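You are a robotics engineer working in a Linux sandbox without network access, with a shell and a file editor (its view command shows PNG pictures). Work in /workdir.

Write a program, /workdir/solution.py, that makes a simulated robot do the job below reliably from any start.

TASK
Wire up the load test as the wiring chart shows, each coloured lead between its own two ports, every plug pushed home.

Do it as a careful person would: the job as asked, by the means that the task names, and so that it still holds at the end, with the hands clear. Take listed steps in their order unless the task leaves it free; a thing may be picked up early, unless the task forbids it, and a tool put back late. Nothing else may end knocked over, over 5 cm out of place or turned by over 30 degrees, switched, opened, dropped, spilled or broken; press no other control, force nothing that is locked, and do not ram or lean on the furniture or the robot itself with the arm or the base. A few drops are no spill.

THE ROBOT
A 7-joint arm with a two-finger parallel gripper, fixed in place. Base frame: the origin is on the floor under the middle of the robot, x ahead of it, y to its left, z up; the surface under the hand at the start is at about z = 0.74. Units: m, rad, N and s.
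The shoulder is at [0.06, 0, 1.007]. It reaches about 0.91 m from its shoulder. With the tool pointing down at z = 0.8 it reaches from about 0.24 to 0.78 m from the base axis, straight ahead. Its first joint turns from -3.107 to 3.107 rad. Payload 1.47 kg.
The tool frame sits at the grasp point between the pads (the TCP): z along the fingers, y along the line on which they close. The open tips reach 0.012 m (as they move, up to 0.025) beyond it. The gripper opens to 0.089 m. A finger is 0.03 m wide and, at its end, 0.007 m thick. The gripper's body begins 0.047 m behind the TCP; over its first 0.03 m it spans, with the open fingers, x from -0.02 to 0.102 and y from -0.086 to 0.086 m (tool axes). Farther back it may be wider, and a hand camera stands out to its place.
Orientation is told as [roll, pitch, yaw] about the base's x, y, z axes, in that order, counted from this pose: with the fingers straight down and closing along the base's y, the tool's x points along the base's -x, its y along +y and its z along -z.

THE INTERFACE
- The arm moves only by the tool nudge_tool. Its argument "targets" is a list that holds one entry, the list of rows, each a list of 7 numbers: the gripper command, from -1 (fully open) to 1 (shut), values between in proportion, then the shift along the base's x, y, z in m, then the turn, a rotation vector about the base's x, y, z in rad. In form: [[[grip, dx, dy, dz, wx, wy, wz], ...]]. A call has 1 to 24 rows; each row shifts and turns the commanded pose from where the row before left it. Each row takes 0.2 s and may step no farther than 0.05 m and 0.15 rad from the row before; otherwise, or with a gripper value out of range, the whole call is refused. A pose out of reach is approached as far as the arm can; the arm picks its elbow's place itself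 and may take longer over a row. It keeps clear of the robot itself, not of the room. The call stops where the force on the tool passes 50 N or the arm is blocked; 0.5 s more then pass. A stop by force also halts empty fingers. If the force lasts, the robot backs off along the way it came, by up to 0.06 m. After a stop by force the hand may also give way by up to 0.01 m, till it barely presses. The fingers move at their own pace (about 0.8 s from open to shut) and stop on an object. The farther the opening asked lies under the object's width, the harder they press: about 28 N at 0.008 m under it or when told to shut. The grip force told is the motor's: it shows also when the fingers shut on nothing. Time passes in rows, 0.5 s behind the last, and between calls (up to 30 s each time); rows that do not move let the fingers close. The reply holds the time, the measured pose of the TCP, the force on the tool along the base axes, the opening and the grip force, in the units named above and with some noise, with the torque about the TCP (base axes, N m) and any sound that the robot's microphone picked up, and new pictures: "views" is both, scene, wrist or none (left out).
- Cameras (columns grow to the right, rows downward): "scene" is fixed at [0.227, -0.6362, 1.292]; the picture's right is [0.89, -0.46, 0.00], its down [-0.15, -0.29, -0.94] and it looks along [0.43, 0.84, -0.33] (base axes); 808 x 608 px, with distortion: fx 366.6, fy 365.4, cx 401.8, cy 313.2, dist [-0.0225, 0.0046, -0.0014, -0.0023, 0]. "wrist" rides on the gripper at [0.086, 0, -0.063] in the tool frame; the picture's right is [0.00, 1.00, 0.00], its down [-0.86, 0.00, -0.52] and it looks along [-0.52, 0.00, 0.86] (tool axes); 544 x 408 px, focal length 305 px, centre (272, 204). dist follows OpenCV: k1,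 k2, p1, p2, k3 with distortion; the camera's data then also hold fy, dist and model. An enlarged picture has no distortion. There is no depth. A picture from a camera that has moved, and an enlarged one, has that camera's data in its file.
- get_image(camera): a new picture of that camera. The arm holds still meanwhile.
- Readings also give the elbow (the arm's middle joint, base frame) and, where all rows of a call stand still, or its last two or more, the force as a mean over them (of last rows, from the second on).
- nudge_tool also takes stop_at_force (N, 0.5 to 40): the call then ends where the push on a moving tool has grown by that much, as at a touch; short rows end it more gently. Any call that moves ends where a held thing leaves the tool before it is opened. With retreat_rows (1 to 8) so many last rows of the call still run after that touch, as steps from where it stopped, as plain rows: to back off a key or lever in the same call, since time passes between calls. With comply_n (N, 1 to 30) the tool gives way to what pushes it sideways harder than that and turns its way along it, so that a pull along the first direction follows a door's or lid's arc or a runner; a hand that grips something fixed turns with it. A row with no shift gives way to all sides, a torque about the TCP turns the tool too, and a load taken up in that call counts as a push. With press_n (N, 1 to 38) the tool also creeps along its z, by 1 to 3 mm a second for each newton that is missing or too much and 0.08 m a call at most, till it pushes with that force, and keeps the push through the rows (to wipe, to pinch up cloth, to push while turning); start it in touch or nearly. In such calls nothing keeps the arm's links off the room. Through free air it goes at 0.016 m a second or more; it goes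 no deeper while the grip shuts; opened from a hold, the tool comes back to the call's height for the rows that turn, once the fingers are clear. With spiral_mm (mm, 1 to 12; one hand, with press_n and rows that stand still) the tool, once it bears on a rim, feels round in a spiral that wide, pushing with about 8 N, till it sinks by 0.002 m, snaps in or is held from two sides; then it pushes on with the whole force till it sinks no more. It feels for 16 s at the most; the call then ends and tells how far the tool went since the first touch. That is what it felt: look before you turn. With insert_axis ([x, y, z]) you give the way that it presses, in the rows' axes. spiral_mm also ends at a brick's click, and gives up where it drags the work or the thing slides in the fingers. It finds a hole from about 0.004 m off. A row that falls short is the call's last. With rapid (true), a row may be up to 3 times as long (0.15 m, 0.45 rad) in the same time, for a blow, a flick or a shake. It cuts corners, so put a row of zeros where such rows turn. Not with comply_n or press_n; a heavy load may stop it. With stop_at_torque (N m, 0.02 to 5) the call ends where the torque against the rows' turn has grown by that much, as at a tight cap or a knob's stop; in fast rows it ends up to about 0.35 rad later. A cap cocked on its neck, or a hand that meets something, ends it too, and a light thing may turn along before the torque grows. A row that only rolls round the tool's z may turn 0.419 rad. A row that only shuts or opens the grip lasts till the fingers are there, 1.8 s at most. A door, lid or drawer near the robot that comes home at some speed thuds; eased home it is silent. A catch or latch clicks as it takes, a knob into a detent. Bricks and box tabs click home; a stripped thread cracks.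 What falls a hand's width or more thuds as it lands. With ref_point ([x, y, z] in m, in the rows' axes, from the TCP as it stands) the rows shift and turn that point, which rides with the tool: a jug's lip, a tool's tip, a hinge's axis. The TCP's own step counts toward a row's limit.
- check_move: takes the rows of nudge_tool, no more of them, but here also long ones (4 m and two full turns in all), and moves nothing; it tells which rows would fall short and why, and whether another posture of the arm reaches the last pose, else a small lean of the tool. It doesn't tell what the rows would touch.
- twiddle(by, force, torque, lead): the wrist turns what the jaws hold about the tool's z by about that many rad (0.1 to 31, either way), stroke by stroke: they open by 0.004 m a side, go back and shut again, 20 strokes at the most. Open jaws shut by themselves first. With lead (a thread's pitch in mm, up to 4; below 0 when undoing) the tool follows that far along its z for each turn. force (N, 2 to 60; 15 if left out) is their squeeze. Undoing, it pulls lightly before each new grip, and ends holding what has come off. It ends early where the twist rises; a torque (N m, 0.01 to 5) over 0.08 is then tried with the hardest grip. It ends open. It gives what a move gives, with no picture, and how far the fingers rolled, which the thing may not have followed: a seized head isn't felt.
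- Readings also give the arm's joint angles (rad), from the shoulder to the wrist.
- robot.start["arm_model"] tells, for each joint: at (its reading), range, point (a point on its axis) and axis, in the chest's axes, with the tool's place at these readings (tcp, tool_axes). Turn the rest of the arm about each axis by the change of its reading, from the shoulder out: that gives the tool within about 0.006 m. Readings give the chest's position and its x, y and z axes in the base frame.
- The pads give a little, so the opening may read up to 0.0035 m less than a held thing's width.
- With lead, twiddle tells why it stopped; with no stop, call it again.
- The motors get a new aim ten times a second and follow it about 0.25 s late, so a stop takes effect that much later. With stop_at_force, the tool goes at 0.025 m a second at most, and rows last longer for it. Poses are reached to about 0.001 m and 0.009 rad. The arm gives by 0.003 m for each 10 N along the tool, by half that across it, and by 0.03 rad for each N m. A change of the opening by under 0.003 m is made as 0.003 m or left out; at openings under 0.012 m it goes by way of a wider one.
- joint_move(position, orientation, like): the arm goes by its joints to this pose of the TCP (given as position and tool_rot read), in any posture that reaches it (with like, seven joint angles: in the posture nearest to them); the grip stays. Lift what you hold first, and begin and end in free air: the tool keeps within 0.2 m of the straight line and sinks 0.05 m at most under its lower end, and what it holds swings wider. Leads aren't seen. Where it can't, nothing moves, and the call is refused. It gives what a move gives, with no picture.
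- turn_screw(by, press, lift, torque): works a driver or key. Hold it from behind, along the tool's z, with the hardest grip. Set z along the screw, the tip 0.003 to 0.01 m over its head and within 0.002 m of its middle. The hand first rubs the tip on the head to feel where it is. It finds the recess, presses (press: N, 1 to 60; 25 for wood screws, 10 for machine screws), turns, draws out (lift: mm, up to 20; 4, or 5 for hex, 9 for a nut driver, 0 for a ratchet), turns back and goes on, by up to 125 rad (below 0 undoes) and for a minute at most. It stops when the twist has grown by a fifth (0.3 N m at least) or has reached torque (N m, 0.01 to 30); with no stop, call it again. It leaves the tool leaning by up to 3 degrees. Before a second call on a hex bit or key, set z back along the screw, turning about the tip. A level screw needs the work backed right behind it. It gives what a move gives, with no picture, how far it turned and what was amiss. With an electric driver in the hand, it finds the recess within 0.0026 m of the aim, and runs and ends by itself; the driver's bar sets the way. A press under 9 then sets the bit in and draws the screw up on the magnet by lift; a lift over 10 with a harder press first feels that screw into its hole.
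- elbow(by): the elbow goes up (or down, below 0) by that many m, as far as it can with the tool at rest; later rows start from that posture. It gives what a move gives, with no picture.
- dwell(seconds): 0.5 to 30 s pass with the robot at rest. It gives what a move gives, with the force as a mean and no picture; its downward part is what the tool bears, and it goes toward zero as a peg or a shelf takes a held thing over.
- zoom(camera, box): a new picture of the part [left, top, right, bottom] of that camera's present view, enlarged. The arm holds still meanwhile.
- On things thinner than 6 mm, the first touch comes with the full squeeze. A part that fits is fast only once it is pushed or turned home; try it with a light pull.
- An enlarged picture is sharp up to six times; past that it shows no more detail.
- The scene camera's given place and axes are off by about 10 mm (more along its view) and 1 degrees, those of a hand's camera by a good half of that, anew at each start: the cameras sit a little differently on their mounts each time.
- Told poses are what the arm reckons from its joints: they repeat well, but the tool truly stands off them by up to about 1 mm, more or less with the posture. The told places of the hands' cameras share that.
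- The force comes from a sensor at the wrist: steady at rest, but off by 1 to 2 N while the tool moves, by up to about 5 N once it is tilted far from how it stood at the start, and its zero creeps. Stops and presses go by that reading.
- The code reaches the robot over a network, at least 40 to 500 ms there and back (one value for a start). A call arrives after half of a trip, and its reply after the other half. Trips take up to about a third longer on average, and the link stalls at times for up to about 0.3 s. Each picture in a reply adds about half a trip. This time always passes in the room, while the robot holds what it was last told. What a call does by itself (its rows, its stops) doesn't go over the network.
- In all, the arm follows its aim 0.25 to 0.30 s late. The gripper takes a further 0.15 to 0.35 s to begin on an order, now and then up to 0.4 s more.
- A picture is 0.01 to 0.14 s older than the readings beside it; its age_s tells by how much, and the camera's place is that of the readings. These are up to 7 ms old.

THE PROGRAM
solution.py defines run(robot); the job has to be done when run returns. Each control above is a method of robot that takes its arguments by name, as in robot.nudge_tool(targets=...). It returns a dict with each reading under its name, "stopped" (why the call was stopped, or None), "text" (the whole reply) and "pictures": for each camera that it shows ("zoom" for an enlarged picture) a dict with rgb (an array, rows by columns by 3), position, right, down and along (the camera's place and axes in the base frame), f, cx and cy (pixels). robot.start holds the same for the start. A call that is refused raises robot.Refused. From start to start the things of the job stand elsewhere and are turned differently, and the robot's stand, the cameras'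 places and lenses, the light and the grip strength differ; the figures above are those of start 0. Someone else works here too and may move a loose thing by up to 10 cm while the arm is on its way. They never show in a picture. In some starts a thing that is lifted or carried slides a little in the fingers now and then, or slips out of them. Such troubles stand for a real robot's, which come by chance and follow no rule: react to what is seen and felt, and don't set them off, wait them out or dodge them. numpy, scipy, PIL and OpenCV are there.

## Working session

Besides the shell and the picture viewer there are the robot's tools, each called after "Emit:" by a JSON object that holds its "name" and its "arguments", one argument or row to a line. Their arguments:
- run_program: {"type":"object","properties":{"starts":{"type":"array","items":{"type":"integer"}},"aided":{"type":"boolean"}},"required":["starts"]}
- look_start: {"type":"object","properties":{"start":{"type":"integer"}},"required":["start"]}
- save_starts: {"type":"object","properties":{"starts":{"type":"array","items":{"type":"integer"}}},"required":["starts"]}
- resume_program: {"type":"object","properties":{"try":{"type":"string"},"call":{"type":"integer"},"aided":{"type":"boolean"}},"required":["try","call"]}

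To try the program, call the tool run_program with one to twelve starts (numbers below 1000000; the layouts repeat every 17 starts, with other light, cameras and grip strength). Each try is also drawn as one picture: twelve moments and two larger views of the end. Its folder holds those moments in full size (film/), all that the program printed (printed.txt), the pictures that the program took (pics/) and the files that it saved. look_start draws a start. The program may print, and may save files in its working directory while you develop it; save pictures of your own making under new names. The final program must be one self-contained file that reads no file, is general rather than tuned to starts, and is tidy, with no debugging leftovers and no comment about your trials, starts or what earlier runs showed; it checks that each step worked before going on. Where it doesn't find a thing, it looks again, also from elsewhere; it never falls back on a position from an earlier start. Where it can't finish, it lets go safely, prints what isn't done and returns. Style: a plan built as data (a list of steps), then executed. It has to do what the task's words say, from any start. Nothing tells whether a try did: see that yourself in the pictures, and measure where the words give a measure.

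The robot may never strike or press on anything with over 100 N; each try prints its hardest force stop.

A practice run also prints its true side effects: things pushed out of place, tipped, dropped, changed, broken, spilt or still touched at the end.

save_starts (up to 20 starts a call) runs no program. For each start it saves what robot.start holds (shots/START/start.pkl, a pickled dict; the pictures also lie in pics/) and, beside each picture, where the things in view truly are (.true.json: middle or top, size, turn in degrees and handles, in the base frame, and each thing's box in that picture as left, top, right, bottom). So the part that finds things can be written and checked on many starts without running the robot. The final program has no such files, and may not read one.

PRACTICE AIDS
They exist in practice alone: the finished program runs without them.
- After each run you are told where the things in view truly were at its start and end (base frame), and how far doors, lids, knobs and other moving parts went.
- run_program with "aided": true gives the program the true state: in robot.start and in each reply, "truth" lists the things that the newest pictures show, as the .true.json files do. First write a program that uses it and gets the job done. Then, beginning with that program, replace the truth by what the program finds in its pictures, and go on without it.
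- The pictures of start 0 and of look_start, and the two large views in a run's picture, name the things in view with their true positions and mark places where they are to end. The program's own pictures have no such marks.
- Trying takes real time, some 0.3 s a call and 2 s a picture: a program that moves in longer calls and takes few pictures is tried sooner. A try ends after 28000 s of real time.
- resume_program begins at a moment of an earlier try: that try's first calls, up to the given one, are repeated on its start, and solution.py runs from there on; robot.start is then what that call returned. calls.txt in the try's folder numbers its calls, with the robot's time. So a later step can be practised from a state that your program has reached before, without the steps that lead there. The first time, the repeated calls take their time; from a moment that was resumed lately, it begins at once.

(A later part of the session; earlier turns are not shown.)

```bash
cd /workdir; cat dev/p7*.py
```

```text
HOVER = 0.055
CARRY = 0.035
SNAG = 7.0
FULL_PUSH = 40.0
HOME_WITHIN = 0.0016
INSTRUMENT_TOP = 0.89
HAND_CORNERS = np.array([[x, side * y, z] for side in (-1, 1) for x, y, z in (
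    (-0.022, 0.088, -0.045), (0.104, 0.088, -0.045), (-0.03, 0.088, -0.10), (0.12, 0.04, -0.064),
    (-0.016, 0.04, -0.02), (0.016, 0.04, -0.02), (-0.015, 0.02, 0.025), (0.015, 0.02, 0.025))])


def on_bench(spot, axes, opening, level):
    """The pose in which the fingertips just touch the bench on both sides of a spot."""
    lowest = 0.015 * abs(axes[2, 0]) + (opening / 2 + 0.005) * abs(axes[2, 1])
    rise = level - BODY_RADIUS + lowest - spot[2]
    ahead = unit(axes[:, 0] * [1, 1, 0])
    aside = axes[:, 2] - (axes[:, 2] @ ahead) * ahead
    return Pose(spot + rise * aside / aside[2] - axes @ FINGERTIP, axes)


class Bench:
    """The work at the bench. `seated` holds the colour of the plug in each filled port."""

    def __init__(self, hand, row):
        self.hand, self.row = hand, row
        self.level = row.origin[2] - LYING_BELOW_PORTS
        self.seated = {}
        self.handled = []
        self.scene = None

    def port(self, index, out=0.0, up=0.0):
        return self.row.point(PORT_ALONG[index], out, up)

    def possible(self, pose):
        """Whether the arm reaches a pose with the hand clear of the instruments."""
        corners = pose.point(HAND_CORNERS)
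        return pose.slack > 0.012 and np.all((self.row.out(corners) > 0.004) | (corners[:, 2] > INSTRUMENT_TOP))

    def from_near_end(self, stops):
        """Stops that are listed from left to right, in the order that begins near the hand."""
        return stops[::1 if self.row.along(self.hand.pose.place) < PORT_ALONG[-1] / 2 else -1]

    def look_down_from(self, eye):
        hand = self.hand
        twist = hand.side * max(hand.side * wrap(self.row.yaw - azimuth(eye)), -0.9 * WRIST_SWING)
        axes = tool_axes(azimuth(eye) + twist, np.radians(-6))
        hand.aim_jaws(FULL_OPENING)
        hand.travel(within_reach(Pose(eye - axes @ CAMERA_PLACE, axes)), floor=0.93)

    def survey(self, variant):
        """Maps the bench from six places; each variant uses other places."""
        row = self.row
        stations = np.array([(-0.04, 0.20), (0.10, 0.27), (0.26, 0.19), (0.42, 0.27), (0.58, 0.19), (0.72, 0.26)])
        stations += [(0.0, 0.0), (0.07, -0.07), (-0.07, -0.07), (0.08, 0.05), (-0.08, 0.05)][variant % 5]
        patches = []
        for along, out in self.from_near_end(stations):
            self.look_down_from(row.point(along, out, 0.28))
            view = self.hand.look()
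            patches.append(bench_patch(view, row, row.point(row.along(view.place), 0.15), 0.27, 0.001))
        self.scene = Scene(patches, row, self.seated)

    def lean_for(self, hold, port):
        """The least lean of the hand with which the arm can push a plug in, or None."""
        for lean in np.radians([0, 8, -8, 16, -16, 24, -24]):
            if hold.pose(self.port(port, -0.035), self.row.yaw, lean).slack > 0.015:
                return lean
        return None

    def showing(self, hold, port, lean):
        """The pose that holds a plug in front of its port with the pin dipped towards the bench."""
        return within_reach(hold.pose(self.port(port, 0.10, CARRY), self.row.yaw, lean, hold.tilt + np.radians(12)))

    def route(self, plug, port):
        """The poses from the most upright grasp of a plug to its port; empty if the arm cannot take it there."""
        for tilt, lean in sorted(itertools.product([8, 12, 16, 20, 24], [0, 5, -5, 10, -10]),
                                 key=lambda angles: angles[0] + 2 * abs(angles[1])):
            axes = tool_axes(plug.yaw, max(np.radians(tilt) + np.arcsin(plug.axis[2]), 0.0), np.radians(lean))
            spot = plug.front - GRIP_BEHIND_FRONT * plug.axis
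            grasp = on_bench(spot, axes, PICK_OPENING, max(self.level, spot[2] - 0.004))
            hold = hold_of(plug, grasp)
            twists = grasp.twist, hold.pose(self.port(port), self.row.yaw).twist
            one_side = min(max(twists), -min(twists)) < 2 * WRIST_SWING and np.ptp(twists) < 2.4
            if one_side and self.possible(grasp) and (lean := self.lean_for(hold, port)) is not None:
                pushed = hold.pose(self.port(port, -0.03), self.row.yaw, lean)
                return [grasp, grasp.shifted(UP * HOVER), self.showing(hold, port, lean), pushed]
        return []

    def measure(self, plug, port):
        """Views the plug from two places, the second of them over its grasp."""
        hand = self.hand
        route = self.route(plug, port)
        hover = route[0].shifted(UP * HOVER)
        asides = [within_reach(hover.shifted(UP * 0.02 + heading(plug.yaw + np.pi / 2) * way)) for way in (0.06, -0.06)]
        aside = max(asides, key=lambda pose: min(self.row.out(pose.place), 0.08) + min(pose.slack, 0.05))
        hand.aim_jaws(PICK_OPENING)
        if not hand.travel(aside, then=[hover, *route], floor=0.85):
            raise Trouble("the arm cannot take the plug from where it lies")
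        patches = [bench_patch(hand.look(), self.row, plug.middle, 0.07, 0.0005)]
        hand.move(hover)
        patches.append(bench_patch(hand.look(), self.row, plug.middle, 0.07, 0.0005))
        flat = fit_plug(plug, patches[1:], self.level)
        free = fit_plug(flat, patches, self.level)
        found = free if free.middle[2] > self.level + 0.0028 and free.misfit < 0.15 else flat
        if found.misfit > MISFIT_LIMIT or np.linalg.norm(found.middle - plug.middle) > 0.015:
            raise Trouble("the plug is not where it was seen")
        return found

    def lower(self, pose, force=4.0):
        """Lowers the fingers to a pose on the bench, and returns how far above it they came to rest."""
        hand = self.hand
        if not hand.move(pose.shifted(UP * 0.025), pose.shifted(UP * 0.006), step=0.005, stop_at_force=force + 3):
            hand.move(pose.shifted(-UP * 0.003), step=0.0015, stop_at_force=force)
        touch = hand.pose.place[2] - pose.place[2]
        hand.move(hand.pose.shifted(UP * 0.0005))
        return touch

    def pick(self, plug, port):
        hand = self.hand
        plug = self.measure(plug, port)
        route = self.route(plug, port)
        if not route:
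            raise Trouble("the arm cannot take the plug from where it lies")
        touch = self.lower(route[0])
        if touch > 0.005:
            raise Trouble("something is under the fingers")
        hand.set_jaws(0.0)
        hand.rest()
        self.check_grip()
        return hold_of(plug, hand.pose.shifted(-UP * (min(touch, 0.001) + 0.0008)))

    def holds_plug(self):
        return 0.0105 < self.hand.opening < 0.0142

    def check_grip(self):
        if not self.holds_plug():
            raise Trouble("the plug is not in the jaws")

    def carry(self, *poses, within=0.006):
        if self.hand.move(*poses, step=0.005, stop_at_force=SNAG):
            raise Trouble("the lead did not follow")
        if not self.hand.pose.near(poses[-1], within):
            raise Trouble("the hand did not arrive")
        self.check_grip()

    def let_go(self):
        """Opens the jaws a little and rises, away from the panels."""
        hand = self.hand
        hand.set_jaws(min(hand.opening + 0.008, PICK_OPENING))
        away = max(0.06 - self.row.out(hand.pose.place), 0.0) * -self.row.inward
        hand.move(hand.pose.shifted(UP * 0.03 + away / 3), step=0.005, stop_at_force=SNAG)
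        hand.move(hand.pose.shifted(away).at_height(max(hand.pose.place[2], 0.87)), step=0.02)

    def inspect(self, hold, port, lean):
        """Sees how the plug sits in the jaws."""
        hand = self.hand
        self.carry(self.showing(hold, port, lean))
        view = hand.zoom(hand.pose.point(hold.tip * [0.8, 0, 1]), 3)
        edges = held_edges(view, hand.pose, hold)
        return refined(hold, (view.place - hand.pose.place) @ hand.pose.axes, edges) if edges else hold

    def sight_port(self, hold, port, lean):
        """Brings the pin before the port and returns the port's place as the camera sees it from there."""
        hand, row = self.hand, self.row
        self.carry(*(hold.pose(self.port(port, out, up), row.yaw, lean) for out, up in ((0.04, 0.02), (0.016, 0.0))))
        view = hand.zoom(self.port(port), 3)
        pixel, match = find_ring(view, row, self.port(port), 0.003, 0.0045)
        return view.on_plane(pixel, row.origin, row.inward) if match > 0.45 else self.port(port)

    def push(self, hold, entering):
        """Pushes the plug in step by step, giving way sideways, and unloads it; tells if it snapped and how deep."""
        hand, row = self.hand, self.row
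        hand.rest(2)
        zero, aim, snapped = hand.force, hand.pose.place, False
        for _ in range(30):
            force = hand.force - zero
            push, depth = -force @ row.inward, -row.out(hand.pose.point(hold.tip))
            if snapped or depth > 0.024 or push > (FULL_PUSH if depth > 0.007 else entering):
                break
            shift = row.inward * (0.0035 if depth > 0.007 else 0.0025) + (force + push * row.inward) * 0.0002
            stopped = hand.nudge(shift, 0 * shift, 0 * shift)
            aim, snapped = hand.pose.place if stopped else aim + shift, "snap" in hand.heard
            if stopped:
                break
        hand.nudge(*[(hand.pose.place - aim) * 0.45] * 2)
        return snapped or "snap" in hand.heard, depth

    def at_port(self, port, gap, tilt):
        """The hold and the pose for gripping a plug that stands out of its port by `gap`."""
        axis = Hold(np.zeros(3), tilt).axis
        hold = Hold(FINGERTIP + axis * (PIN_LENGTH + GRIP_BEHIND_FRONT) + 0.0045 * np.cross(axis, [0, 1, 0]), tilt)
        lean = self.lean_for(hold, port) or 0.0
        return hold, hold.pose(self.port(port, gap - PIN_LENGTH), self.row.yaw, lean)

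    def push_again(self, hold, pose):
        """Grips a plug that is part way in afresh, so that it lies as the socket holds it, and pushes."""
        hand = self.hand
        hand.set_jaws(0.018)
        hand.move(pose, step=0.003, stop_at_force=SNAG)
        if not hand.pose.near(pose, 0.004):
            raise Trouble("something is in the fingers' way")
        hand.set_jaws(0.0)
        self.check_grip()
        return self.push(hold, FULL_PUSH)[0]

    def insert(self, hold, port):
        """Takes the held plug into its port and tells whether it snapped home."""
        hand, row = self.hand, self.row
        lean = self.lean_for(hold, port) or 0.0
        self.carry(hand.pose.at_height(hold.pose(self.port(port, 0.0, CARRY), row.yaw).place[2]))
        for attempt, rise in enumerate((0.0, 0.0, 0.002, -0.002)):
            hold = self.inspect(hold, port, lean)
            if not 0.0 < hold.tilt < 0.6 or (lean := self.lean_for(hold, port)) is None:
                raise Trouble("the plug has turned in the jaws")
            target = self.sight_port(hold, port, lean) + UP * rise
            for out in (0.006, 0.003):
                self.carry(hold.pose(target - out * row.inward, row.yaw, lean), within=0.003)
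            snapped, depth = self.push(hold, 14 + 3 * attempt)
            if snapped:
                return True
            if depth > 0.007:
                regrip = self.at_port(port, 0.007, max(hold.tilt, np.radians(8)))
                return any(self.push_again(*regrip) for _ in range(3))
            ray = unit(hold.tip - CAMERA_PLACE)
            hold = Hold(hold.tip + ray * (0.0015 - depth) / (hand.pose.axes @ ray @ row.inward), hold.tilt)
            self.carry(hand.pose.shifted(-0.02 * row.inward))
        raise Trouble("the pin did not find the socket")

    def plug_in(self, plug, port):
        try:
            hold = self.pick(plug, port)
            try:
                self.insert(hold, port)
            except Trouble:
                if self.holds_plug():
                    self.put_down(plug, hold)
                raise
            self.seated[port] = plug.colour
        finally:
            self.let_go()

    def check_ports(self):
        """Looks at each filled port from above and returns how far its plug stands out; forgets those that fell out."""
        gaps = {}
        for port in self.from_near_end(sorted(self.seated)):
            for aside in (0.0, 0.03, -0.03):
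                self.look_down_from(self.port(port, 0.07, 0.25) + aside * self.row.right)
                gaps[port] = standing_out(self.hand.zoom(self.port(port, 0.04), 2.5), self.row, port, self.seated[port])
                if gaps[port] is not None and gaps[port] < np.inf:
                    break
            if gaps[port] == np.inf:
                del self.seated[port]
        return {port: gaps[port] or 0.0 for port in self.seated}

    def press_home(self, port, gap):
        """Pushes home a plug that stands out of its port."""
        hold, pose = self.at_port(port, gap, np.radians(8))
        self.hand.aim_jaws(0.018)
        above = pose.shifted(UP * 0.04 - 0.015 * self.row.inward)
        if not self.hand.travel(above, then=[pose.shifted(0.025 * self.row.inward)], floor=0.93):
            raise Trouble("the arm does not reach the plug")
        try:
            self.push_again(hold, pose)
        finally:
            self.let_go()

    def free_place(self, plug, clutter, port, reach):
        """Where within `reach` of its place the plug could best lie to be taken next."""
        options = []
        twist = wrap(plug.yaw - self.row.yaw)
        yaws = {plug.yaw - np.clip(twist - np.clip(twist, -limit, limit), -1.7, 1.7) for limit in (0.0, 0.6)}
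        for radius, bearing, yaw in itertools.product(np.linspace(0.0, reach, 7), np.arange(16) * np.pi / 8, yaws):
            middle = plug.middle * [1, 1, 0] + radius * heading(bearing) + UP * self.level
            lying = Plug(plug.colour, middle + heading(yaw) * BODY_LENGTH / 2, heading(yaw))
            out, off = self.row.out(middle), abs(self.row.along(middle) - PORT_ALONG[port])
            crossed = sum(clutter.under_fingers(spot, yaw, 0.0) > 8 for spot in np.linspace(plug.middle, middle, 6)[2:])
            cost = (clutter.over_plug(lying, 0.002) + 0.3 * clutter.over_plug(lying, 0.01) + 3 * crossed + 100 * radius
                    + 30 * off + 1000 * max(0.075 - out, out - 0.19, 0.0))
            options.append((cost, lying))
        options.sort(key=lambda option: option[0])
        return next((lying for _, lying in options if self.route(lying, port)), options[0][1])

    def put_down(self, plug, hold):
        """Lays the held plug on a free place nearby."""
        hand = self.hand
        axis = unit(hand.pose.axes @ hold.axis * [1, 1, 0])
        held = Plug(plug.colour, hand.pose.point(hold.tip) - axis * PIN_LENGTH, axis)
        port = int(np.abs(PORT_ALONG - self.row.along(held.middle)).argmin())
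        route = self.route(self.free_place(held, self.scene.around(plug), port, 0.08), port)
        pose = route[0] if route else on_bench(held.middle, hand.pose.axes, 0.0, self.level)
        hand.move(pose.at_height(hand.pose.place[2]), step=0.005, stop_at_force=SNAG)
        self.lower(hand.pose.at_height(pose.place[2]))

    def handle(self, plug, clutter):
        """The freest grasp on a plug or its cord, and the opening for it; places handled before count less."""
        spots = [(plug.front - behind * plug.axis, plug.yaw, 0.021) for behind in (0.02, 0.01, 0.03, 0.0, 0.04)]
        spots += [(place, yaw, 0.014) for place, yaw in self.scene.cord_behind(plug)[1:]]
        angles = (3, 0), (12, 0), (25, 0), (3, 15), (3, -15), (20, 20), (20, -20)
        options = []
        for (place, yaw, opening), (tilt, lean) in itertools.product(spots, angles):
            pose = on_bench(place, tool_axes(yaw, np.radians(tilt), np.radians(lean)), opening, self.level)
            if self.possible(pose) and (opening > 0.02 or not lean):
                close, wide = (clutter.under_fingers(place, yaw, opening + margin) for margin in (0.0, 0.008))
                repeats = sum(np.linalg.norm(pose.place - other) < 0.012 for other in self.handled)
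                cost = close + 0.2 * wide + 100 * np.linalg.norm(place - plug.middle) + 0.3 * (tilt + abs(lean))
                options.append((cost + 20 * repeats, pose, opening))
        if not options:
            raise Trouble("the lead lies where the hand cannot take it")
        return min(options, key=lambda option: option[0])[1:]

    def shift(self, plug, port):
        """Draws a plug that cannot be taken where it lies to a free place."""
        hand = self.hand
        clutter = self.scene.around(plug)
        grasp, opening = self.handle(plug, clutter)
        self.handled.append(grasp.place)
        lying = self.free_place(plug, clutter, port, 0.10)
        spin = turn(UP * wrap(lying.yaw - plug.yaw))
        goal = within_reach(Pose(lying.middle + spin @ (grasp.place - plug.middle), spin @ grasp.axes))
        hover = grasp.shifted(UP * HOVER)
        hand.aim_jaws(opening)
        hand.travel(hover, then=[grasp, goal], floor=0.85)
        if not hand.pose.near(hover, 0.01):
            raise Trouble("the arm does not reach the lead")
        try:
            if self.lower(grasp, 6.0) > 0.006:
                raise Trouble("something is under the fingers")
            hand.set_jaws(0.0)
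            if hand.opening < 0.0015:
                raise Trouble("the lead is not in the jaws")
            hand.move(hand.pose.shifted(UP * 0.012), goal.shifted(UP * 0.012), step=0.005, stop_at_force=SNAG)
            self.lower(hand.pose.at_height(goal.place[2] + 0.002))
        finally:
            self.let_go()
```

```bash
cd /workdir; cat dev/p8*.py dev/hooks.py dev/harness.py
```

```text
CORD_LENGTH = 0.46
CLUTTER_ALLOWED = 5
CLUTTER_PER_SHIFT = 9
MOST_ROUNDS = 60


@dataclass
class Step:
    """A plug of this colour is to be pushed home in this port."""
    port: int
    colour: str
    done: bool = False
    shifts: int = 0
    setbacks: int = 0
    presses: int = 0

    def __str__(self):
        return f"the {self.colour} lead in the {PORTS[self.port][0]}'s {PORTS[self.port][1]} port"


def make_plan(chart):
    return [Step(port, colour) for port, colour in enumerate(chart)]


def cord_path(start, start_way, end, end_way):
    """Points of a smooth curve as long as a cord that leaves its two ends in these directions."""
    t = np.linspace(0, 1, 60)[:, None]
    curves = [(1 - t) ** 3 * start + 3 * (1 - t) ** 2 * t * (start + pull * start_way)
              + 3 * (1 - t) * t ** 2 * (end + pull * end_way) + t ** 3 * end for pull in np.arange(0.02, 0.36, 0.01)]
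    return min(curves, key=lambda curve: abs(np.linalg.norm(np.diff(curve, axis=0), axis=1).sum() - CORD_LENGTH))


def effort(bench, plug, port, twin):
    """How awkward it is to put this plug into this port now, and for the plugs that its cord will then cover."""
    row = bench.row
    others = [other for other in bench.scene.plugs if other is not plug]
    mate = next((other for other in others if other.colour == plug.colour), None)
    far_end = (bench.port(twin, 0.041), -row.inward) if twin in bench.seated else ((mate or plug).rear, -(mate or plug).axis)
    path = cord_path(bench.port(port, 0.041), -row.inward, *far_end)[:30 if mate else None]
    path = np.concatenate([np.linspace(bench.port(port), path[0], 6), path])
    cost = 2 * abs(row.along(plug.middle) - PORT_ALONG[port])
    for other in others:
        gap = np.linalg.norm(path[:, None, :2] - np.linspace(other.tip, other.rear, 7)[:, :2], axis=-1).min()
        cost += np.clip((0.04 - gap) / 0.025, 0, 1)
    crossing = mate and (row.along(mate.middle) - row.along(plug.middle)) * (twin - port) < 0
    return cost + 0.7 * bool(crossing)


def easiest(bench, plan):
    """The open step to do next, its plug and whether that can be taken where it lies; None if no plug is seen."""
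    options = []
    for step, twin in itertools.permutations(plan, 2):
        if step.colour != twin.colour or step.port in bench.seated:
            continue
        for plug in (plug for plug in bench.scene.plugs if plug.colour == step.colour):
            allowed = CLUTTER_ALLOWED + CLUTTER_PER_SHIFT * step.shifts
            free = bench.scene.around(plug).over_plug(plug) <= allowed and step.setbacks < 2 * (step.shifts + 1)
            direct = free and bool(bench.route(plug, step.port))
            cost = effort(bench, plug, step.port, twin.port) + 0.9 * (not direct) + 0.3 * step.setbacks
            options.append((cost + 0.1 * step.shifts * (not direct), step, plug, direct))
    return min(options, key=lambda option: option[0])[1:] if options else None


def advance(bench, step, plug, direct):
    """Plugs in, or first draws the plug clear."""
    try:
        if direct:
            bench.plug_in(plug, step.port)
        else:
            step.shifts += 1
            bench.shift(plug, step.port)
    except Trouble:
        step.setbacks += 1


def confirm(bench, plan):
    """Marks the steps whose plugs are seen to be home, and presses the others again; tells if it pressed any."""
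    gaps = bench.check_ports()
    for step in plan:
        step.done = gaps.get(step.port, np.inf) < HOME_WITHIN
    loose = [step for step in plan if step.port in gaps and not step.done and step.presses < 3]
    for step in loose:
        step.presses += 1
        with suppress(Trouble):
            bench.press_home(step.port, gaps[step.port])
    return bool(loose)


def execute(bench, plan):
    """Does the steps in the order that the lie of the leads favours, looking at the bench anew before each."""
    blind = 0
    for _ in range(MOST_ROUNDS):
        if len(bench.seated) == len(plan):
            if not confirm(bench, plan) and len(bench.seated) == len(plan):
                return
            continue
        bench.survey(blind)
        choice = easiest(bench, plan)
        blind = 0 if choice else blind + 1
        if choice:
            advance(bench, *choice)
        elif blind == 5:
            break
    if confirm(bench, plan):
        confirm(bench, plan)


def run(robot):
    hand, plan = Hand(robot), []
    try:
        hand.take_posture(hand.side, hand.pose.place)
        bench = Bench(hand, calibrate(hand, find_row(hand)))
        plan = make_plan(read_chart(hand, bench.row))
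        execute(bench, plan)
        hand.take_posture(hand.side, hand.pose.place)
    except (Trouble, robot.Refused) as trouble:
        print(f"Stopped: {trouble}")
    if not plan:
        print("Not done: no lead is plugged in.")
    for step in plan:
        if not step.done:
            print(f"Not done, or not confirmed: {step}.")


EVENTS = []
_S = {}
_mm = lambda v: np.round(np.asarray(v) * 1000, 1).tolist()
_deg = lambda x: round(float(np.degrees(x)), 1)
def _rc(p):
    b = _S['bench']; return _mm([b.row.along(p), b.row.out(p), p[2] - b.level])
def _event(tag, **info):
    EVENTS.append((tag, len(LOG), info)); _pickle.dump(EVENTS, open('events.pkl', 'wb'))
def _wrap(owner, name, before=None, after=None, trouble=False):
    f = getattr(owner, name) if owner else globals()[name]
    def g(*a, **k):
        if before: before(*a)
        try:
            r = f(*a, **k)
        except Trouble as e:
            if trouble: print('TROUBLE (x)', e)
            raise
        if after: after(r, *a)
        return r
    setattr(owner, name, g) if owner else globals().__setitem__(name, g)
def _init(r, b, hand, row):
    _S['bench'] = b
    print('>> row', row.origin.tolist(), row.yaw, 'mount', _mm(hand.mount)); _event('row', origin=row.origin, yaw=row.yaw, mount=hand.mount)
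_wrap(Bench, '__init__', after=_init)
def _scene(r, b, v):
    sc = b.scene
    print('>> scene', len(sc.plugs), '+', len(b.seated), [(p.colour[:3], *np.round(_rc(p.middle)[:2]).astype(int).tolist(), round(float(p.misfit), 2), round(sc.around(p).over_plug(p))) for p in sc.plugs])
    _event('scene', seated=dict(b.seated), plugs=[(p.colour, p.front, p.axis) for p in sc.plugs])
_wrap(Bench, 'survey', after=_scene)
_wrap(None, 'easiest', after=lambda r, *a: r or print('NOTHING SEEN'))
_wrap(None, 'advance', before=lambda b, s, p, d: print('STEP', (s.colour, s.port), 'plug_in' if d else 'shift', 0))
for _n in ('plug_in', 'shift'): _wrap(Bench, _n, trouble=True)
_wrap(Bench, 'press_home', before=lambda b, p, g: print('STEP', (b.seated[p], p), 'press', g), trouble=True)
_wrap(Bench, 'measure', after=lambda f, b, p, port: print('>> measure', _rc(f.middle), 'yaw %.0f misfit %.2f moved %.1f' % (_deg(wrap(f.yaw - b.row.yaw)), f.misfit, np.linalg.norm(f.middle - p.middle) * 1e3)))
_wrap(Bench, 'lower', after=lambda t, *a: (_S.update(touch=t), print('>> touch', _mm(t))))
_wrap(Bench, 'pick', after=lambda h, b, *a: print('>> grasped dz', _mm(_S['touch']), 'tip', _mm(h.tip), 'tilt', _deg(h.tilt), 'open', b.hand.opening))
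_wrap(None, 'held_edges', after=lambda r, *a: _S.update(edges=len(r)))
_wrap(Bench, 'inspect', after=lambda s, b, h, *a: (print('>> inspect', _S['edges'], _mm(s.tip - h.tip), _deg(s.tilt - h.tilt)), _event('inspect', tip=h.tip, tilt=h.tilt, place=b.hand.pose.place, axes=b.hand.pose.axes)))
_wrap(None, 'find_ring', after=lambda r, *a: _S.update(match=r[1]))
def _port(seen, b, h, port, lean):
    _S['port'] = seen; e = seen - b.port(port); print('>> port r %.1f u %.1f match %.2f' % (e @ b.row.right * 1e3, e[2] * 1e3, _S['match'])); _event('port')
_wrap(Bench, 'sight_port', after=_port)
_wrap(Bench, 'at_port', before=lambda b, port, *a: _S.update(port=b.port(port)))
def _nudged(r, hand, *shifts):
    if 'hold' not in _S: return
    if len(shifts) == 2 and _S['zero'] is None: _S['zero'] = hand.force
    elif len(shifts) == 2: return
    row = _S['bench'].row; e = hand.pose.point(_S['hold'].tip) - _S['port']; f = hand.force - _S['zero']
    print('>> push d %.1f r %.1f u %.1f  F %.1f r %.1f u %.1f' % (e @ row.inward * 1e3, e @ row.right * 1e3, e[2] * 1e3, -f @ row.inward, f @ row.right, f[2]), hand.heard)
_wrap(Hand, 'nudge', after=_nudged)
_wrap(Bench, 'push', before=lambda b, h, e: _S.update(hold=h, zero=None), after=lambda r, *a: (_S.pop('hold'), print('>> pushed', r[0], _mm(r[1]))))
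_wrap(Bench, 'handle', after=lambda r, b, p, c: _S.update(handle=(_mm((r[0].place - p.front) @ p.axis), r[1], round(c.over_plug(p)))))
_wrap(Bench, 'free_place', after=lambda l, b, p, *a: print('>> shift', _rc(p.middle)[:2], _deg(wrap(p.yaw - b.row.yaw)), '->', _rc(l.middle)[:2], _deg(wrap(l.yaw - b.row.yaw)), _S.pop('handle', 'putdown')))
_wrap(None, 'standing_out', after=lambda r, v, row, p, c: (r is None or r > .0012) and print('>> standing', p, r))
_wrap(Bench, 'check_ports', after=lambda r, b: print('SEATED', len(r), 'gaps', [round(g * 1e3, 1) for _, g in sorted((k, float(v)) for k, v in r.items())]))


import pickle as _pickle, builtins as _b, traceback as _tb, time as _time
LOG = []
_out = open('out.txt', 'w')
def print(*a, **k):
    _b.print(*a, file=_out, **k); _out.flush()
class Recorder:
    def __init__(s, robot):
        s._r = robot; s.start = robot.start; s.Refused = robot.Refused; s.n = 0
        LOG.append(('start', {}, robot.start))
    def __getattr__(s, name):
        def call(**k):
            r = getattr(s._r, name)(**k); s.n += 1
            LOG.append((name, k, r))
            if 'position' in r and name != 'get_image':
                o = {a: b for a, b in k.items() if a != 'targets'}
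                d = np.round(np.sum(k['targets'][0], 0)[1:4] * 1000, 1) if 'targets' in k else ''
                print(f'   [{len(LOG)-1}] t={r["clock"]} {name[:5]} {d} {o or ""} -> {r["position"]} {r["tool_rot"]} F{r["contact_force"]} o{r["opening"]} g{r["finger_force"]} q7={r["joint angles"][6]} ez={r["elbow"][2]} {r["stopped"] or ""}', *[l for l in r['text'].split('\n') if l.split(':')[0] not in ('clock','position','tool_rot','contact_force','torque','opening','finger_force','joint angles','elbow','chest position','chest axes') and not l.startswith('joints allow') and l != r['stopped']])
            else:
                print(f'   [{len(LOG)-1}] {name}', k.get('box', ''), r['text'][:200] if name == 'check_move' else '')
            return r
        return call
_run = run
def run(robot):
    t = _time.time()
    try:
        _run(Recorder(robot))
    except Exception:
        print(_tb.format_exc()); _b.print('CRASH', _tb.format_exc()[-300:])
    finally:
        print('real', _time.time() - t)
        _pickle.dump(LOG, open('log.pkl', 'wb'))
```

```bash
cd /workdir; cat dev/lib.py dev/lib2.py dev/rep.py dev/pics.py dev/t11.py dev/t15.py dev/t13.py dev/t6.py; ls runs | tail -30; nproc; free -g
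```

```text
import pickle,sys,os
sys.path.insert(0,'/workdir')
from sheet import sheet
PARTS=[p for p in sorted(os.listdir('/workdir/dev')) if p[0]=='p' and p[1].isdigit() and p.endswith('.py')]
for _p in PARTS: exec(compile(open('/workdir/dev/'+_p).read(),_p,'exec'))
def bgr(a): return np.clip(a,0,255).astype(np.uint8)[...,::-1].copy()
def flip(a): return bgr(a)[::-1,::-1].copy()
def log(run): return pickle.load(open(f'/workdir/runs/{run}/log.pkl','rb'))
exec(open('dev/lib.py').read())
import time
cal=pickle.load(open('dev/cal006.pkl','rb'))
def mk(L,i,m):
    v=View(L[i][2]['pictures']['wrist'],m)
    r=[r for n,k,r in L[:i] if 'tool_rot' in r][-1]
    p=Pose(np.array(r['position']),Rotation.from_euler("xyz", r["tool_rot"]).as_matrix() @ tool_axes(0.0))
    for side in (-1,1): v.hide(p.point((FINGER_OUTLINE + [0, r['opening'] / 2, -0.012*(r['opening']/.089)**3]) * [1, side, 1]))
    return v
PAL=np.array([[0,0,255],[0,128,255],[0,255,255],[0,200,0],[255,80,0],[0,0,0]])
def show(p):
    im=200*(1-p.cover[...,None])+p.cover[...,None]*PAL[p.colour]; im[~p.valid]=(200,150,200); return im.astype(np.uint8)
def dev(*a): pass
def draw(sc,extra=()):
    row=sc.row; im=np.full((340,1000,3),200,np.uint8)
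    px=lambda p:(int((row.along(p)+.15)*1000),int(row.out(p)*1000))
    for k in np.argsort(sc.points[:,2]):
        p=sc.points[k]; c=PAL[COLOURS.index(sc.colours[k])].tolist()
        if sc.raised[k]: cv2.circle(im,px(p),1,c,-1)
        else: cv2.circle(im,px(p),1,[int(.45*x+.55*200) for x in c],-1)
    for p in sc.plugs:
        n=sc.around(p).over_plug(p)
        cv2.putText(im,str(n),(px(p.tip)[0]-8,px(p.tip)[1]-4),0,.45,(255,0,255) if n>3 else (255,255,255),1)
        for q,y in sc.cord_behind(p): cv2.circle(im,px(q),1,(255,255,255),-1)
    return im
def patches_at(L,I,m,row): 
    return [bench_patch(v,row,row.point(row.along(v.place),.15),.27,.001) for v in (mk(L,i,m) for i in I)]
import sys,re
only='-f' in sys.argv
for run in [a for a in sys.argv[1:] if a[0]!='-']:
    txt=open(f'/workdir/runs/{run}/out.txt').read()
    print('==',run,'steps',txt.count('STEP '),'shifts',txt.count(') shift '),*re.findall(r'SEATED .*|Stopped.*|Not done.*|NOTHING SEEN|^\w*Error.*|^\S*Trouble.*|stops so far: \d+, the hardest at \d+ N$',txt,re.M)[-2:],*re.findall(r'real \d+',txt))
    for blk in txt.split('STEP ')[1:]:
        L=blk.split('\n'); g=re.match(r"\('(\w+)', (\d+)\) (\w+) (\S+)",L[0]); o=f'{g.group(1)[:3]}{g.group(2)}'.ljust(6)
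        c=re.search(r'\[(\d+)\]',blk); o+=f'#{c.group(1)} ' if c else ''; odd=g.group(3)!='plug_in'
        P=[]
        for l in L:
            if l.startswith('>> measure'):
                g=re.search(r'\[(\S+), (\S+), (\S+)\] yaw (\S+) misfit (\S+) moved (\S+)',l); o+=f'({float(g.group(1)):.0f},{float(g.group(2)):.0f},{float(g.group(3)):.0f}) y{g.group(4)} m{g.group(5)}'
            if l.startswith('>> grasped'):
                g=re.search(r'dz (\S+) .* tilt (\S+) open (\S+)',l); o+=f' dz{g.group(1)} t{float(g.group(2)):.0f} o{float(g.group(3))*1e3:.1f}'
            if l.startswith('>> inspect'): o+=' I'+l[11:].replace(', ',','); odd|='U' in o[-60:] and o.count(' I')>1
            if l.startswith('>> port'):
                g=re.search(r'r (\S+) u (\S+) match (\S+)',l); o+=' P%s,%s,%s'%g.groups()
            if l.startswith('>> push '): P.append([float(x) for x in re.search(r'd (\S+) r (\S+) u (\S+)  F (\S+) r (\S+) u (\S+)',l).groups()])
            if l.startswith('>> pushed'):
                fr=[p[3] for p in P if 5<p[0]<11]
                o+=f' {"S" if "True" in l else "U"} fr{max(fr,default=0):.0f} F{max(p[3] for p in P):.0f} d{P[-1][0]} r{P[-1][1]} u{P[-1][2]}'; P=[]; odd|='True' not in l
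            if l.startswith('>> touch') and odd: o+=' dz'+l[9:]
            if l.startswith('>> shift'): o+=' '+re.sub(r'\.\d\b','',l[3:]).replace(', ',',') if l.startswith('>> shift ') else l[11:]
        tr=[l.split(') ',1)[-1][:60] for l in L if l.startswith('TROUBLE')]
        if tr or odd or not only: print(o,*tr)
exec(open('/workdir/dev/lib.py').read())
# usage: pics.py cols scale run:call+k,k ... (k-th pictures from that call on)
ims=[];labs=[]
for a in sys.argv[3:]:
    run,rest=a.split(':'); L=log(run)
    c,ks=rest.split('+')
    I=[i for i,(n,k,r) in enumerate(L) if r.get('pictures') and i>=int(c)]
    for k in ks.split(','):
        i=I[int(k)]; ims.append(flip(list(L[i][2]['pictures'].values())[0]['rgb'])); labs.append(f'{run[9:]}:{i}')
sheet(ims,'/workdir/v/a.png',int(sys.argv[1]),float(sys.argv[2]),labs)
exec(open('/workdir/dev/lib2.py').read())
ims=[]
for a in sys.argv[1:]:
    run,k=a.split(':'); L=log(run); E=pickle.load(open(f'/workdir/runs/{run}/events.pkl','rb')); e=E[0][2]; row=Row(e['origin'],e['yaw'])
    s=[x for x in E if x[0]=='scene' and x[1]<=int(k)][-1]
    I=[i for i,(n,k,r) in enumerate(L) if n=='get_image' and i<s[1]][-6:]
    sc=Scene(patches_at(L,I,e['mount'],row),row,s[2]['seated'])
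    ims.append(draw(sc))
    for p in sc.plugs:
        c=sc.around(p); ah,be=local_to(c.points,p.front-GRIP_BEHIND_FRONT*p.axis,p.yaw)
        n=(np.abs(ah)<.045)&(np.abs(be)<.018)
        print(a,p.colour,c.over_plug(p),np.round(np.c_[ah,be,c.points[:,2]-sc.level][n]*1000).astype(int).tolist()[:12])
sheet(ims,'v/a.png',1,1)
exec(open('/workdir/dev/lib2.py').read())
C=('red', 'yellow', 'red', 'black', 'green', 'yellow', 'black', 'green', 'orange', 'blue', 'orange', 'blue')
def zooms(s,run='012'):
    L=log(f'{run}_start{s}'); e=pickle.load(open(f'/workdir/runs/{run}_start{s}/events.pkl','rb'))[0][2]; row=Row(e['origin'],e['yaw']); out=[]
    for i,(n,k,r) in enumerate(L):
        if n=='zoom' and abs(k['box'][2]-k['box'][0]-217.6)<2:
            v=View(r['pictures']['zoom'],e['mount'])
            d=[np.linalg.norm(v.project(row.point(a,.04))-v.centre*0-np.array([272,204])) for a in PORT_ALONG]
            out.append((i,int(np.argmin(d)),v))
    return row,out
if __name__=='__main__':
    Z={s:zooms(s) for s in (18,19,21,23,24,25,27,29,30,31,32)}
    pickle.dump({s:(r.origin,r.yaw,[(i,p,v.__dict__) for i,p,v in z]) for s,(r,z) in Z.items()},open('dev/z012.pkl','wb'))
    ims=[];labs=[]
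    for s,ports in ((19,(1,11)),(23,(1,8)),(31,(5,0)),(29,(11,7))):
        row,z=Z[s]
        for p in ports:
            i,_,v=[x for x in z if x[1]==p][0]
            cell=.0005; pa=Patch(v, grid(row.point(PORT_ALONG[p]), row.right, -row.inward, np.arange(-0.04, 0.04, cell), np.arange(0.02, 0.09, cell)), cell)
            im=flip(v.rgb); im[-140:,:160]=show(pa); ims.append(im); labs.append(f'{s} p{p} {standing_out(v,row,p,C[p])}')
    sheet(ims,'v/a.png',4,.8,labs)
exec(open('/workdir/dev/lib2.py').read())
L=log('010_start16'); m=np.array([-1.5, -3.3, -12.0, 7.4, -11.2, 2.6]) / 1000
row = Row(np.array([0.604625100412445, 0.4103590157307418, 0.7867298928028872]), 0.0004318601987825361)
C=('red', 'yellow', 'red', 'black', 'green', 'yellow', 'black', 'green', 'orange', 'blue', 'orange', 'blue')
for i,(n,k,r) in enumerate(L):
    if n in('get_image','zoom'):
        v=mk(L,i,m) if n!='zoom' else View(r['pictures']['zoom'],m); t=time.time(); print(i,[None if (g:=standing_out(v,row,p,C[p])) is None else round(float(g)*1e3,1) for p in range(8)],round(time.time()-t,1))
exec(open('dev/lib.py').read())
import time
cal=pickle.load(open('dev/cal006.pkl','rb'))
def mk(L,i,m):
    v=View(L[i][2]['pictures']['wrist'],m)
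    r=[r for n,k,r in L[:i] if 'tool_rot' in r][-1]
    p=Pose(np.array(r['position']),Rotation.from_euler("xyz", r["tool_rot"]).as_matrix() @ tool_axes(0.0))
    for side in (-1,1): v.hide(p.point((FINGER_OUTLINE + [0, r['opening'] / 2, -0.012*(r['opening']/.089)**3]) * [1, side, 1]))
    return v
PAL=np.array([[0,0,255],[0,128,255],[0,255,255],[0,200,0],[255,80,0],[0,0,0]])
def show(p):
    im=200*(1-p.cover[...,None])+p.cover[...,None]*PAL[p.colour]; im[~p.valid]=(200,150,200); return im.astype(np.uint8)
if __name__=='__main__':
  ims=[]
  for s in (0,9,14):
    L=log(f'006_start{s}'); m,o,y=cal[s]; row=Row(o,y)
    I=[i for i,(n,k,r) in enumerate(L) if n=='get_image']
    V=[mk(L,i,m) for i in I]
    print(chart_lines(max(V,key=lambda v:v.axes[2,2]),row))
    for i,v in list(zip(I,V))[-3:]:
        t=time.time()
        p=bench_patch(v,row,row.point(row.along(v.place),.15),.25,.001)
        ims.append(show(p))
        T=[t for t in L[i][2]['truth'] if 'plug' in t['name']]
        o=''
        for c in COLOURS:
            for q in plugs_in(p,c,o_z:=row.origin[2]-.04):
                tt=[t for t in T if t['name']==c+' plug' and np.linalg.norm(np.array(t['centre'])-q.middle)<.03]
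                if tt:
                    e=np.array(tt[0]['centre'])-q.front; o+=f' {c[:3]} {q.misfit:.2f}({e@q.axis*1e3:.1f},{np.cross(q.axis,e)[2]*1e3:.1f},{np.degrees(wrap(q.yaw-np.radians(tt[0]["yaw"]+90))):.0f})'
                else: o+=f' {c[:3]} {q.misfit:.2f}?'
        print(s,o,'%.1fs'%(time.time()-t))
  sheet(ims,'v/a.png',3,.9)
006_start14
006_start15
006_start9
007_start16
008_start0
008_start14
008_start16
008_start3
008_start5
008_start9
009_start0
009_start14
009_start16
009_start3
009_start5
009_start9
010_start16
011_start16
012_start18
012_start19
012_start21
012_start23
012_start24
012_start25
012_start27
012_start28
012_start29
012_start30
012_start31
012_start32
2
               total        used        free      shared  buff/cache   available
Mem:               3           0           2           0           0           3
Swap:              0           0           0
```

```bash
cd /workdir; cp -r dev dev_012; python dev/rep.py 012_start28 | cut -c1-260 | head -150
```

```text
== 012_start28 steps 60 shifts 16 Not done, or not confirmed: the black lead in the adapter's IN - port. Not done, or not confirmed: the blue lead in the adapter's OUT - port. real 3141
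gre4  #36 (275,43,0) y-29 m0.13 dz0.5 t20 o12.5 I2 [1.1,-1.4,-0.9] -1.8 P0.7,0.2,0.69 S fr11 F19 d16.9 r0.3 u-3.3
red2  #80 (166,65,0) y22 m0.05 dz0.5 t8 o12.5 I2 [0.0,-0.8,-0.0] -0.0 P0.2,0.2,0.70 S fr6 F19 d18.8 r0.1 u-0.3
bla3  #125  the arm cannot take the plug from where it lies
yel1  #142 (26,120,0) y13 m0.09 dz0.4 t8 o12.5 I2 [0.1,-1.0,-0.4] -0.6 P0.4,0.4,0.67 S fr6 F19 d18.4 r0.3 u-0.5
red0  #186 (107,93,0) y17 m0.03 dz0.5 t8 o12.5 I2 [0.2,-0.4,-0.2] -0.3 P0.4,0.3,0.68 S fr4 F16 d19.4 r-0.2 u-0.5
bla3  #231 (428,82,0) y15 m0.04 dz0.7 t8 o12.5 I2 [0.7,-0.4,0.6] 0.7 P0.1,0.1,0.70 S fr8 F20 d18.2 r-0.3 u-1.1
gre7  #278 (334,78,0) y-31 m0.09 dz0.6 t8 o12.5 I2 [-0.2,-0.6,1.0] 1.6 P0.2,0.0,0.71 S fr4 F21 d18.4 r-0.0 u-1.6
yel5  #323 (-42,135,0) y6 m0.07 dz0.6 t8 o12.5 I2 [0.3,-0.6,0.9] 1.2 P-0.2,-0.0,0.73 S fr4 F15 d17.3 r-0.0 u-0.7
ora8  #369 (637,196,0) y13 m0.05 dz0.6 t8 o12.5 I2 [0.5,-0.4,1.5] 2.1 P0.2,0.3,0.72 S fr8 F22 d18.6 r-0.3 u-1.9
blu11 #416 (603,81,0) y-5 m0.10 dz1.3 t8 o12.5 I2 [1.3,-0.2,0.0] -0.3 P0.3,0.9,0.71 S fr3 F13 d18.8 r-0.2 u-0.7
ora10 #461 (710,179,0) y-73 m0.08 dz0.7 t8 o12.5 I2 [0.9,-1.0,0.1] -0.1 P-0.5,0.2,0.71 S fr7 F18 d16.1 r0.4 u-0.1
bla6  #505  shift [498,65] -6 -> [545,112] 0 (-1,0.021,24) dz0.4 dz-1.1
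blu9  #530  shift [547,129] -64 -> [547,162] -34 (-1,0.021,36) dz12.8 something is under the fingers
bla6  #549  shift [542,107] -28 -> [512,94] -28 (-1,0.021,45) dz0.6 dz-0.9
bla6  #574  shift [511,93] -24 -> [480,80] 0 (-1,0.021,40) dz0.8 dz-1.3
bla6  #599  shift [479,80] 1 -> [526,128] 0 (-1,0.021,37) dz0.6 dz-1.1
bla6  #624  shift [521,127] -20 -> [498,103] 0 (-1,0.021,55) dz0.8 dz-1.0
bla6  #649 (499,98,0) y-2 m0.06 something is under the fingers
bla6  #671  shift [498,98] -3 -> [421,130] 0 (-1,0.021,51) dz0.8 dz-1.0
blu9  #696  shift [440,137] -32 -> [490,137] 0 (-86,0.014,86) dz0.7 dz2.1
blu9  #724  shift [474,142] 17 -> [498,119] 17 (-96,0.014,75) dz1.2 dz-1.1
bla6  #751  shift [458,142] 61 -> [425,142] 0 (-1,0.021,86) dz4.3 dz3.0
bla6  #778 (425,143,0) y3 m0.07 something is under the fingers
bla6  #803 (420,142,0) y10 m0.07 something is under the fingers
bla6  #825 (416,142,0) y15 m0.06 something is under the fingers
bla6  #847 (414,142,0) y15 m0.05 something is under the fingers
bla6  #869 (412,141,0) y17 m0.06 something is under the fingers
blu9  #891  shift [428,145] -11 -> [489,120] 0 (-99,0.014,53) dz3.7 the lead is not in the jaws
bla6  #914 (409,142,0) y22 m0.08 something is under the fingers
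blu9  #940  shift [423,143] -7 -> [515,105] 0 (-92,0.014,57) dz0.7 dz-1.6
bla6  #971 (455,144,0) y78 m0.07 something is under the fingers
blu9  #995 (466,128,0) y40 m0.14 something is under the fingers
bla6  #1019 (452,144,0) y76 m0.07 something is under the fingers
blu9  #1043  shift [464,133] 40 -> [495,120] 34 (-105,0.014,57) dz1.3 dz-1.2
blu9  #1070 (486,147,0) y15 m0.29 something is under the fingers
bla6  #1096 (467,152,0) y49 m0.11 something is under the fingers
bla6  #1123 (467,154,0) y51 m0.15 something is under the fingers
blu9  #1149 (485,149,0) y16 m0.31 something is under the fingers
bla6  #1175 (466,156,0) y54 m0.13 something is under the fingers
blu9  #1201 (485,150,0) y19 m0.34 something is under the fingers
blu9  #1227 (485,149,0) y18 m0.30 something is under the fingers
bla6  #1253 (464,158,0) y59 m0.11 something is under the fingers
blu9  #1279  the plug is not where it was seen
blu9  #1303 (484,150,0) y18 m0.34 something is under the fingers
bla6  #1329 (463,158,0) y60 m0.10 something is under the fingers
bla6  #1355 (462,159,0) y62 m0.11 something is under the fingers
blu9  #1381  the plug is not where it was seen
blu9  #1405 (484,149,0) y18 m0.31 something is under the fingers
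blu9  #1431 (483,150,0) y21 m0.34 something is under the fingers
bla6  #1457 (462,158,0) y61 m0.10 something is under the fingers
blu9  #1483 (484,150,0) y20 m0.32 something is under the fingers
bla6  #1509  shift [458,159] 62 -> [427,146] 34 (-1,0.021,32) dz1.3 dz-0.0
blu9  #1537 (450,145,0) y0 m0.17 something is under the fingers
bla6  #1562 (430,149,0) y38 m0.04 something is under the fingers
bla6  #1587 (428,150,0) y40 m0.04 something is under the fingers
blu9  #1612  shift [449,148] 4 -> [484,113] 0 (-87,0.014,56) dz0.8 dz0.7
blu9  #1639 (469,117,0) y10 m0.32 something is under the fingers
blu9  #1663 (467,116,0) y14 m0.34 something is under the fingers
blu9  #1687  shift [464,115] 20 -> [487,92] 20 (-1,0.021,57) dz5.0 dz3.0
blu9  #1714 (488,89,0) y7 m0.24 something is under the fingers
```

```bash
cd /workdir; python dev/pics.py 3 1 012_start28:505+0 012_start28:649+0,1 012_start28:778+1 012_start28:1096+1 012_start28:1714+1; ls runs/012_start28 runs/012_start28/film | head -40
```

```text
runs/012_start28:
calls.txt
events.pkl
film
film.png
log.pkl
out.txt
pics
printed.txt
solution.py

runs/012_start28/film:
00_0s.png
01_56s.png
02_145s.png
03_233s.png
04_467s.png
05_715s.png
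06_989s.png
07_1221s.png
08_1680s.png
09_2064s.png
10_2676s.png
11_2905s.png
```

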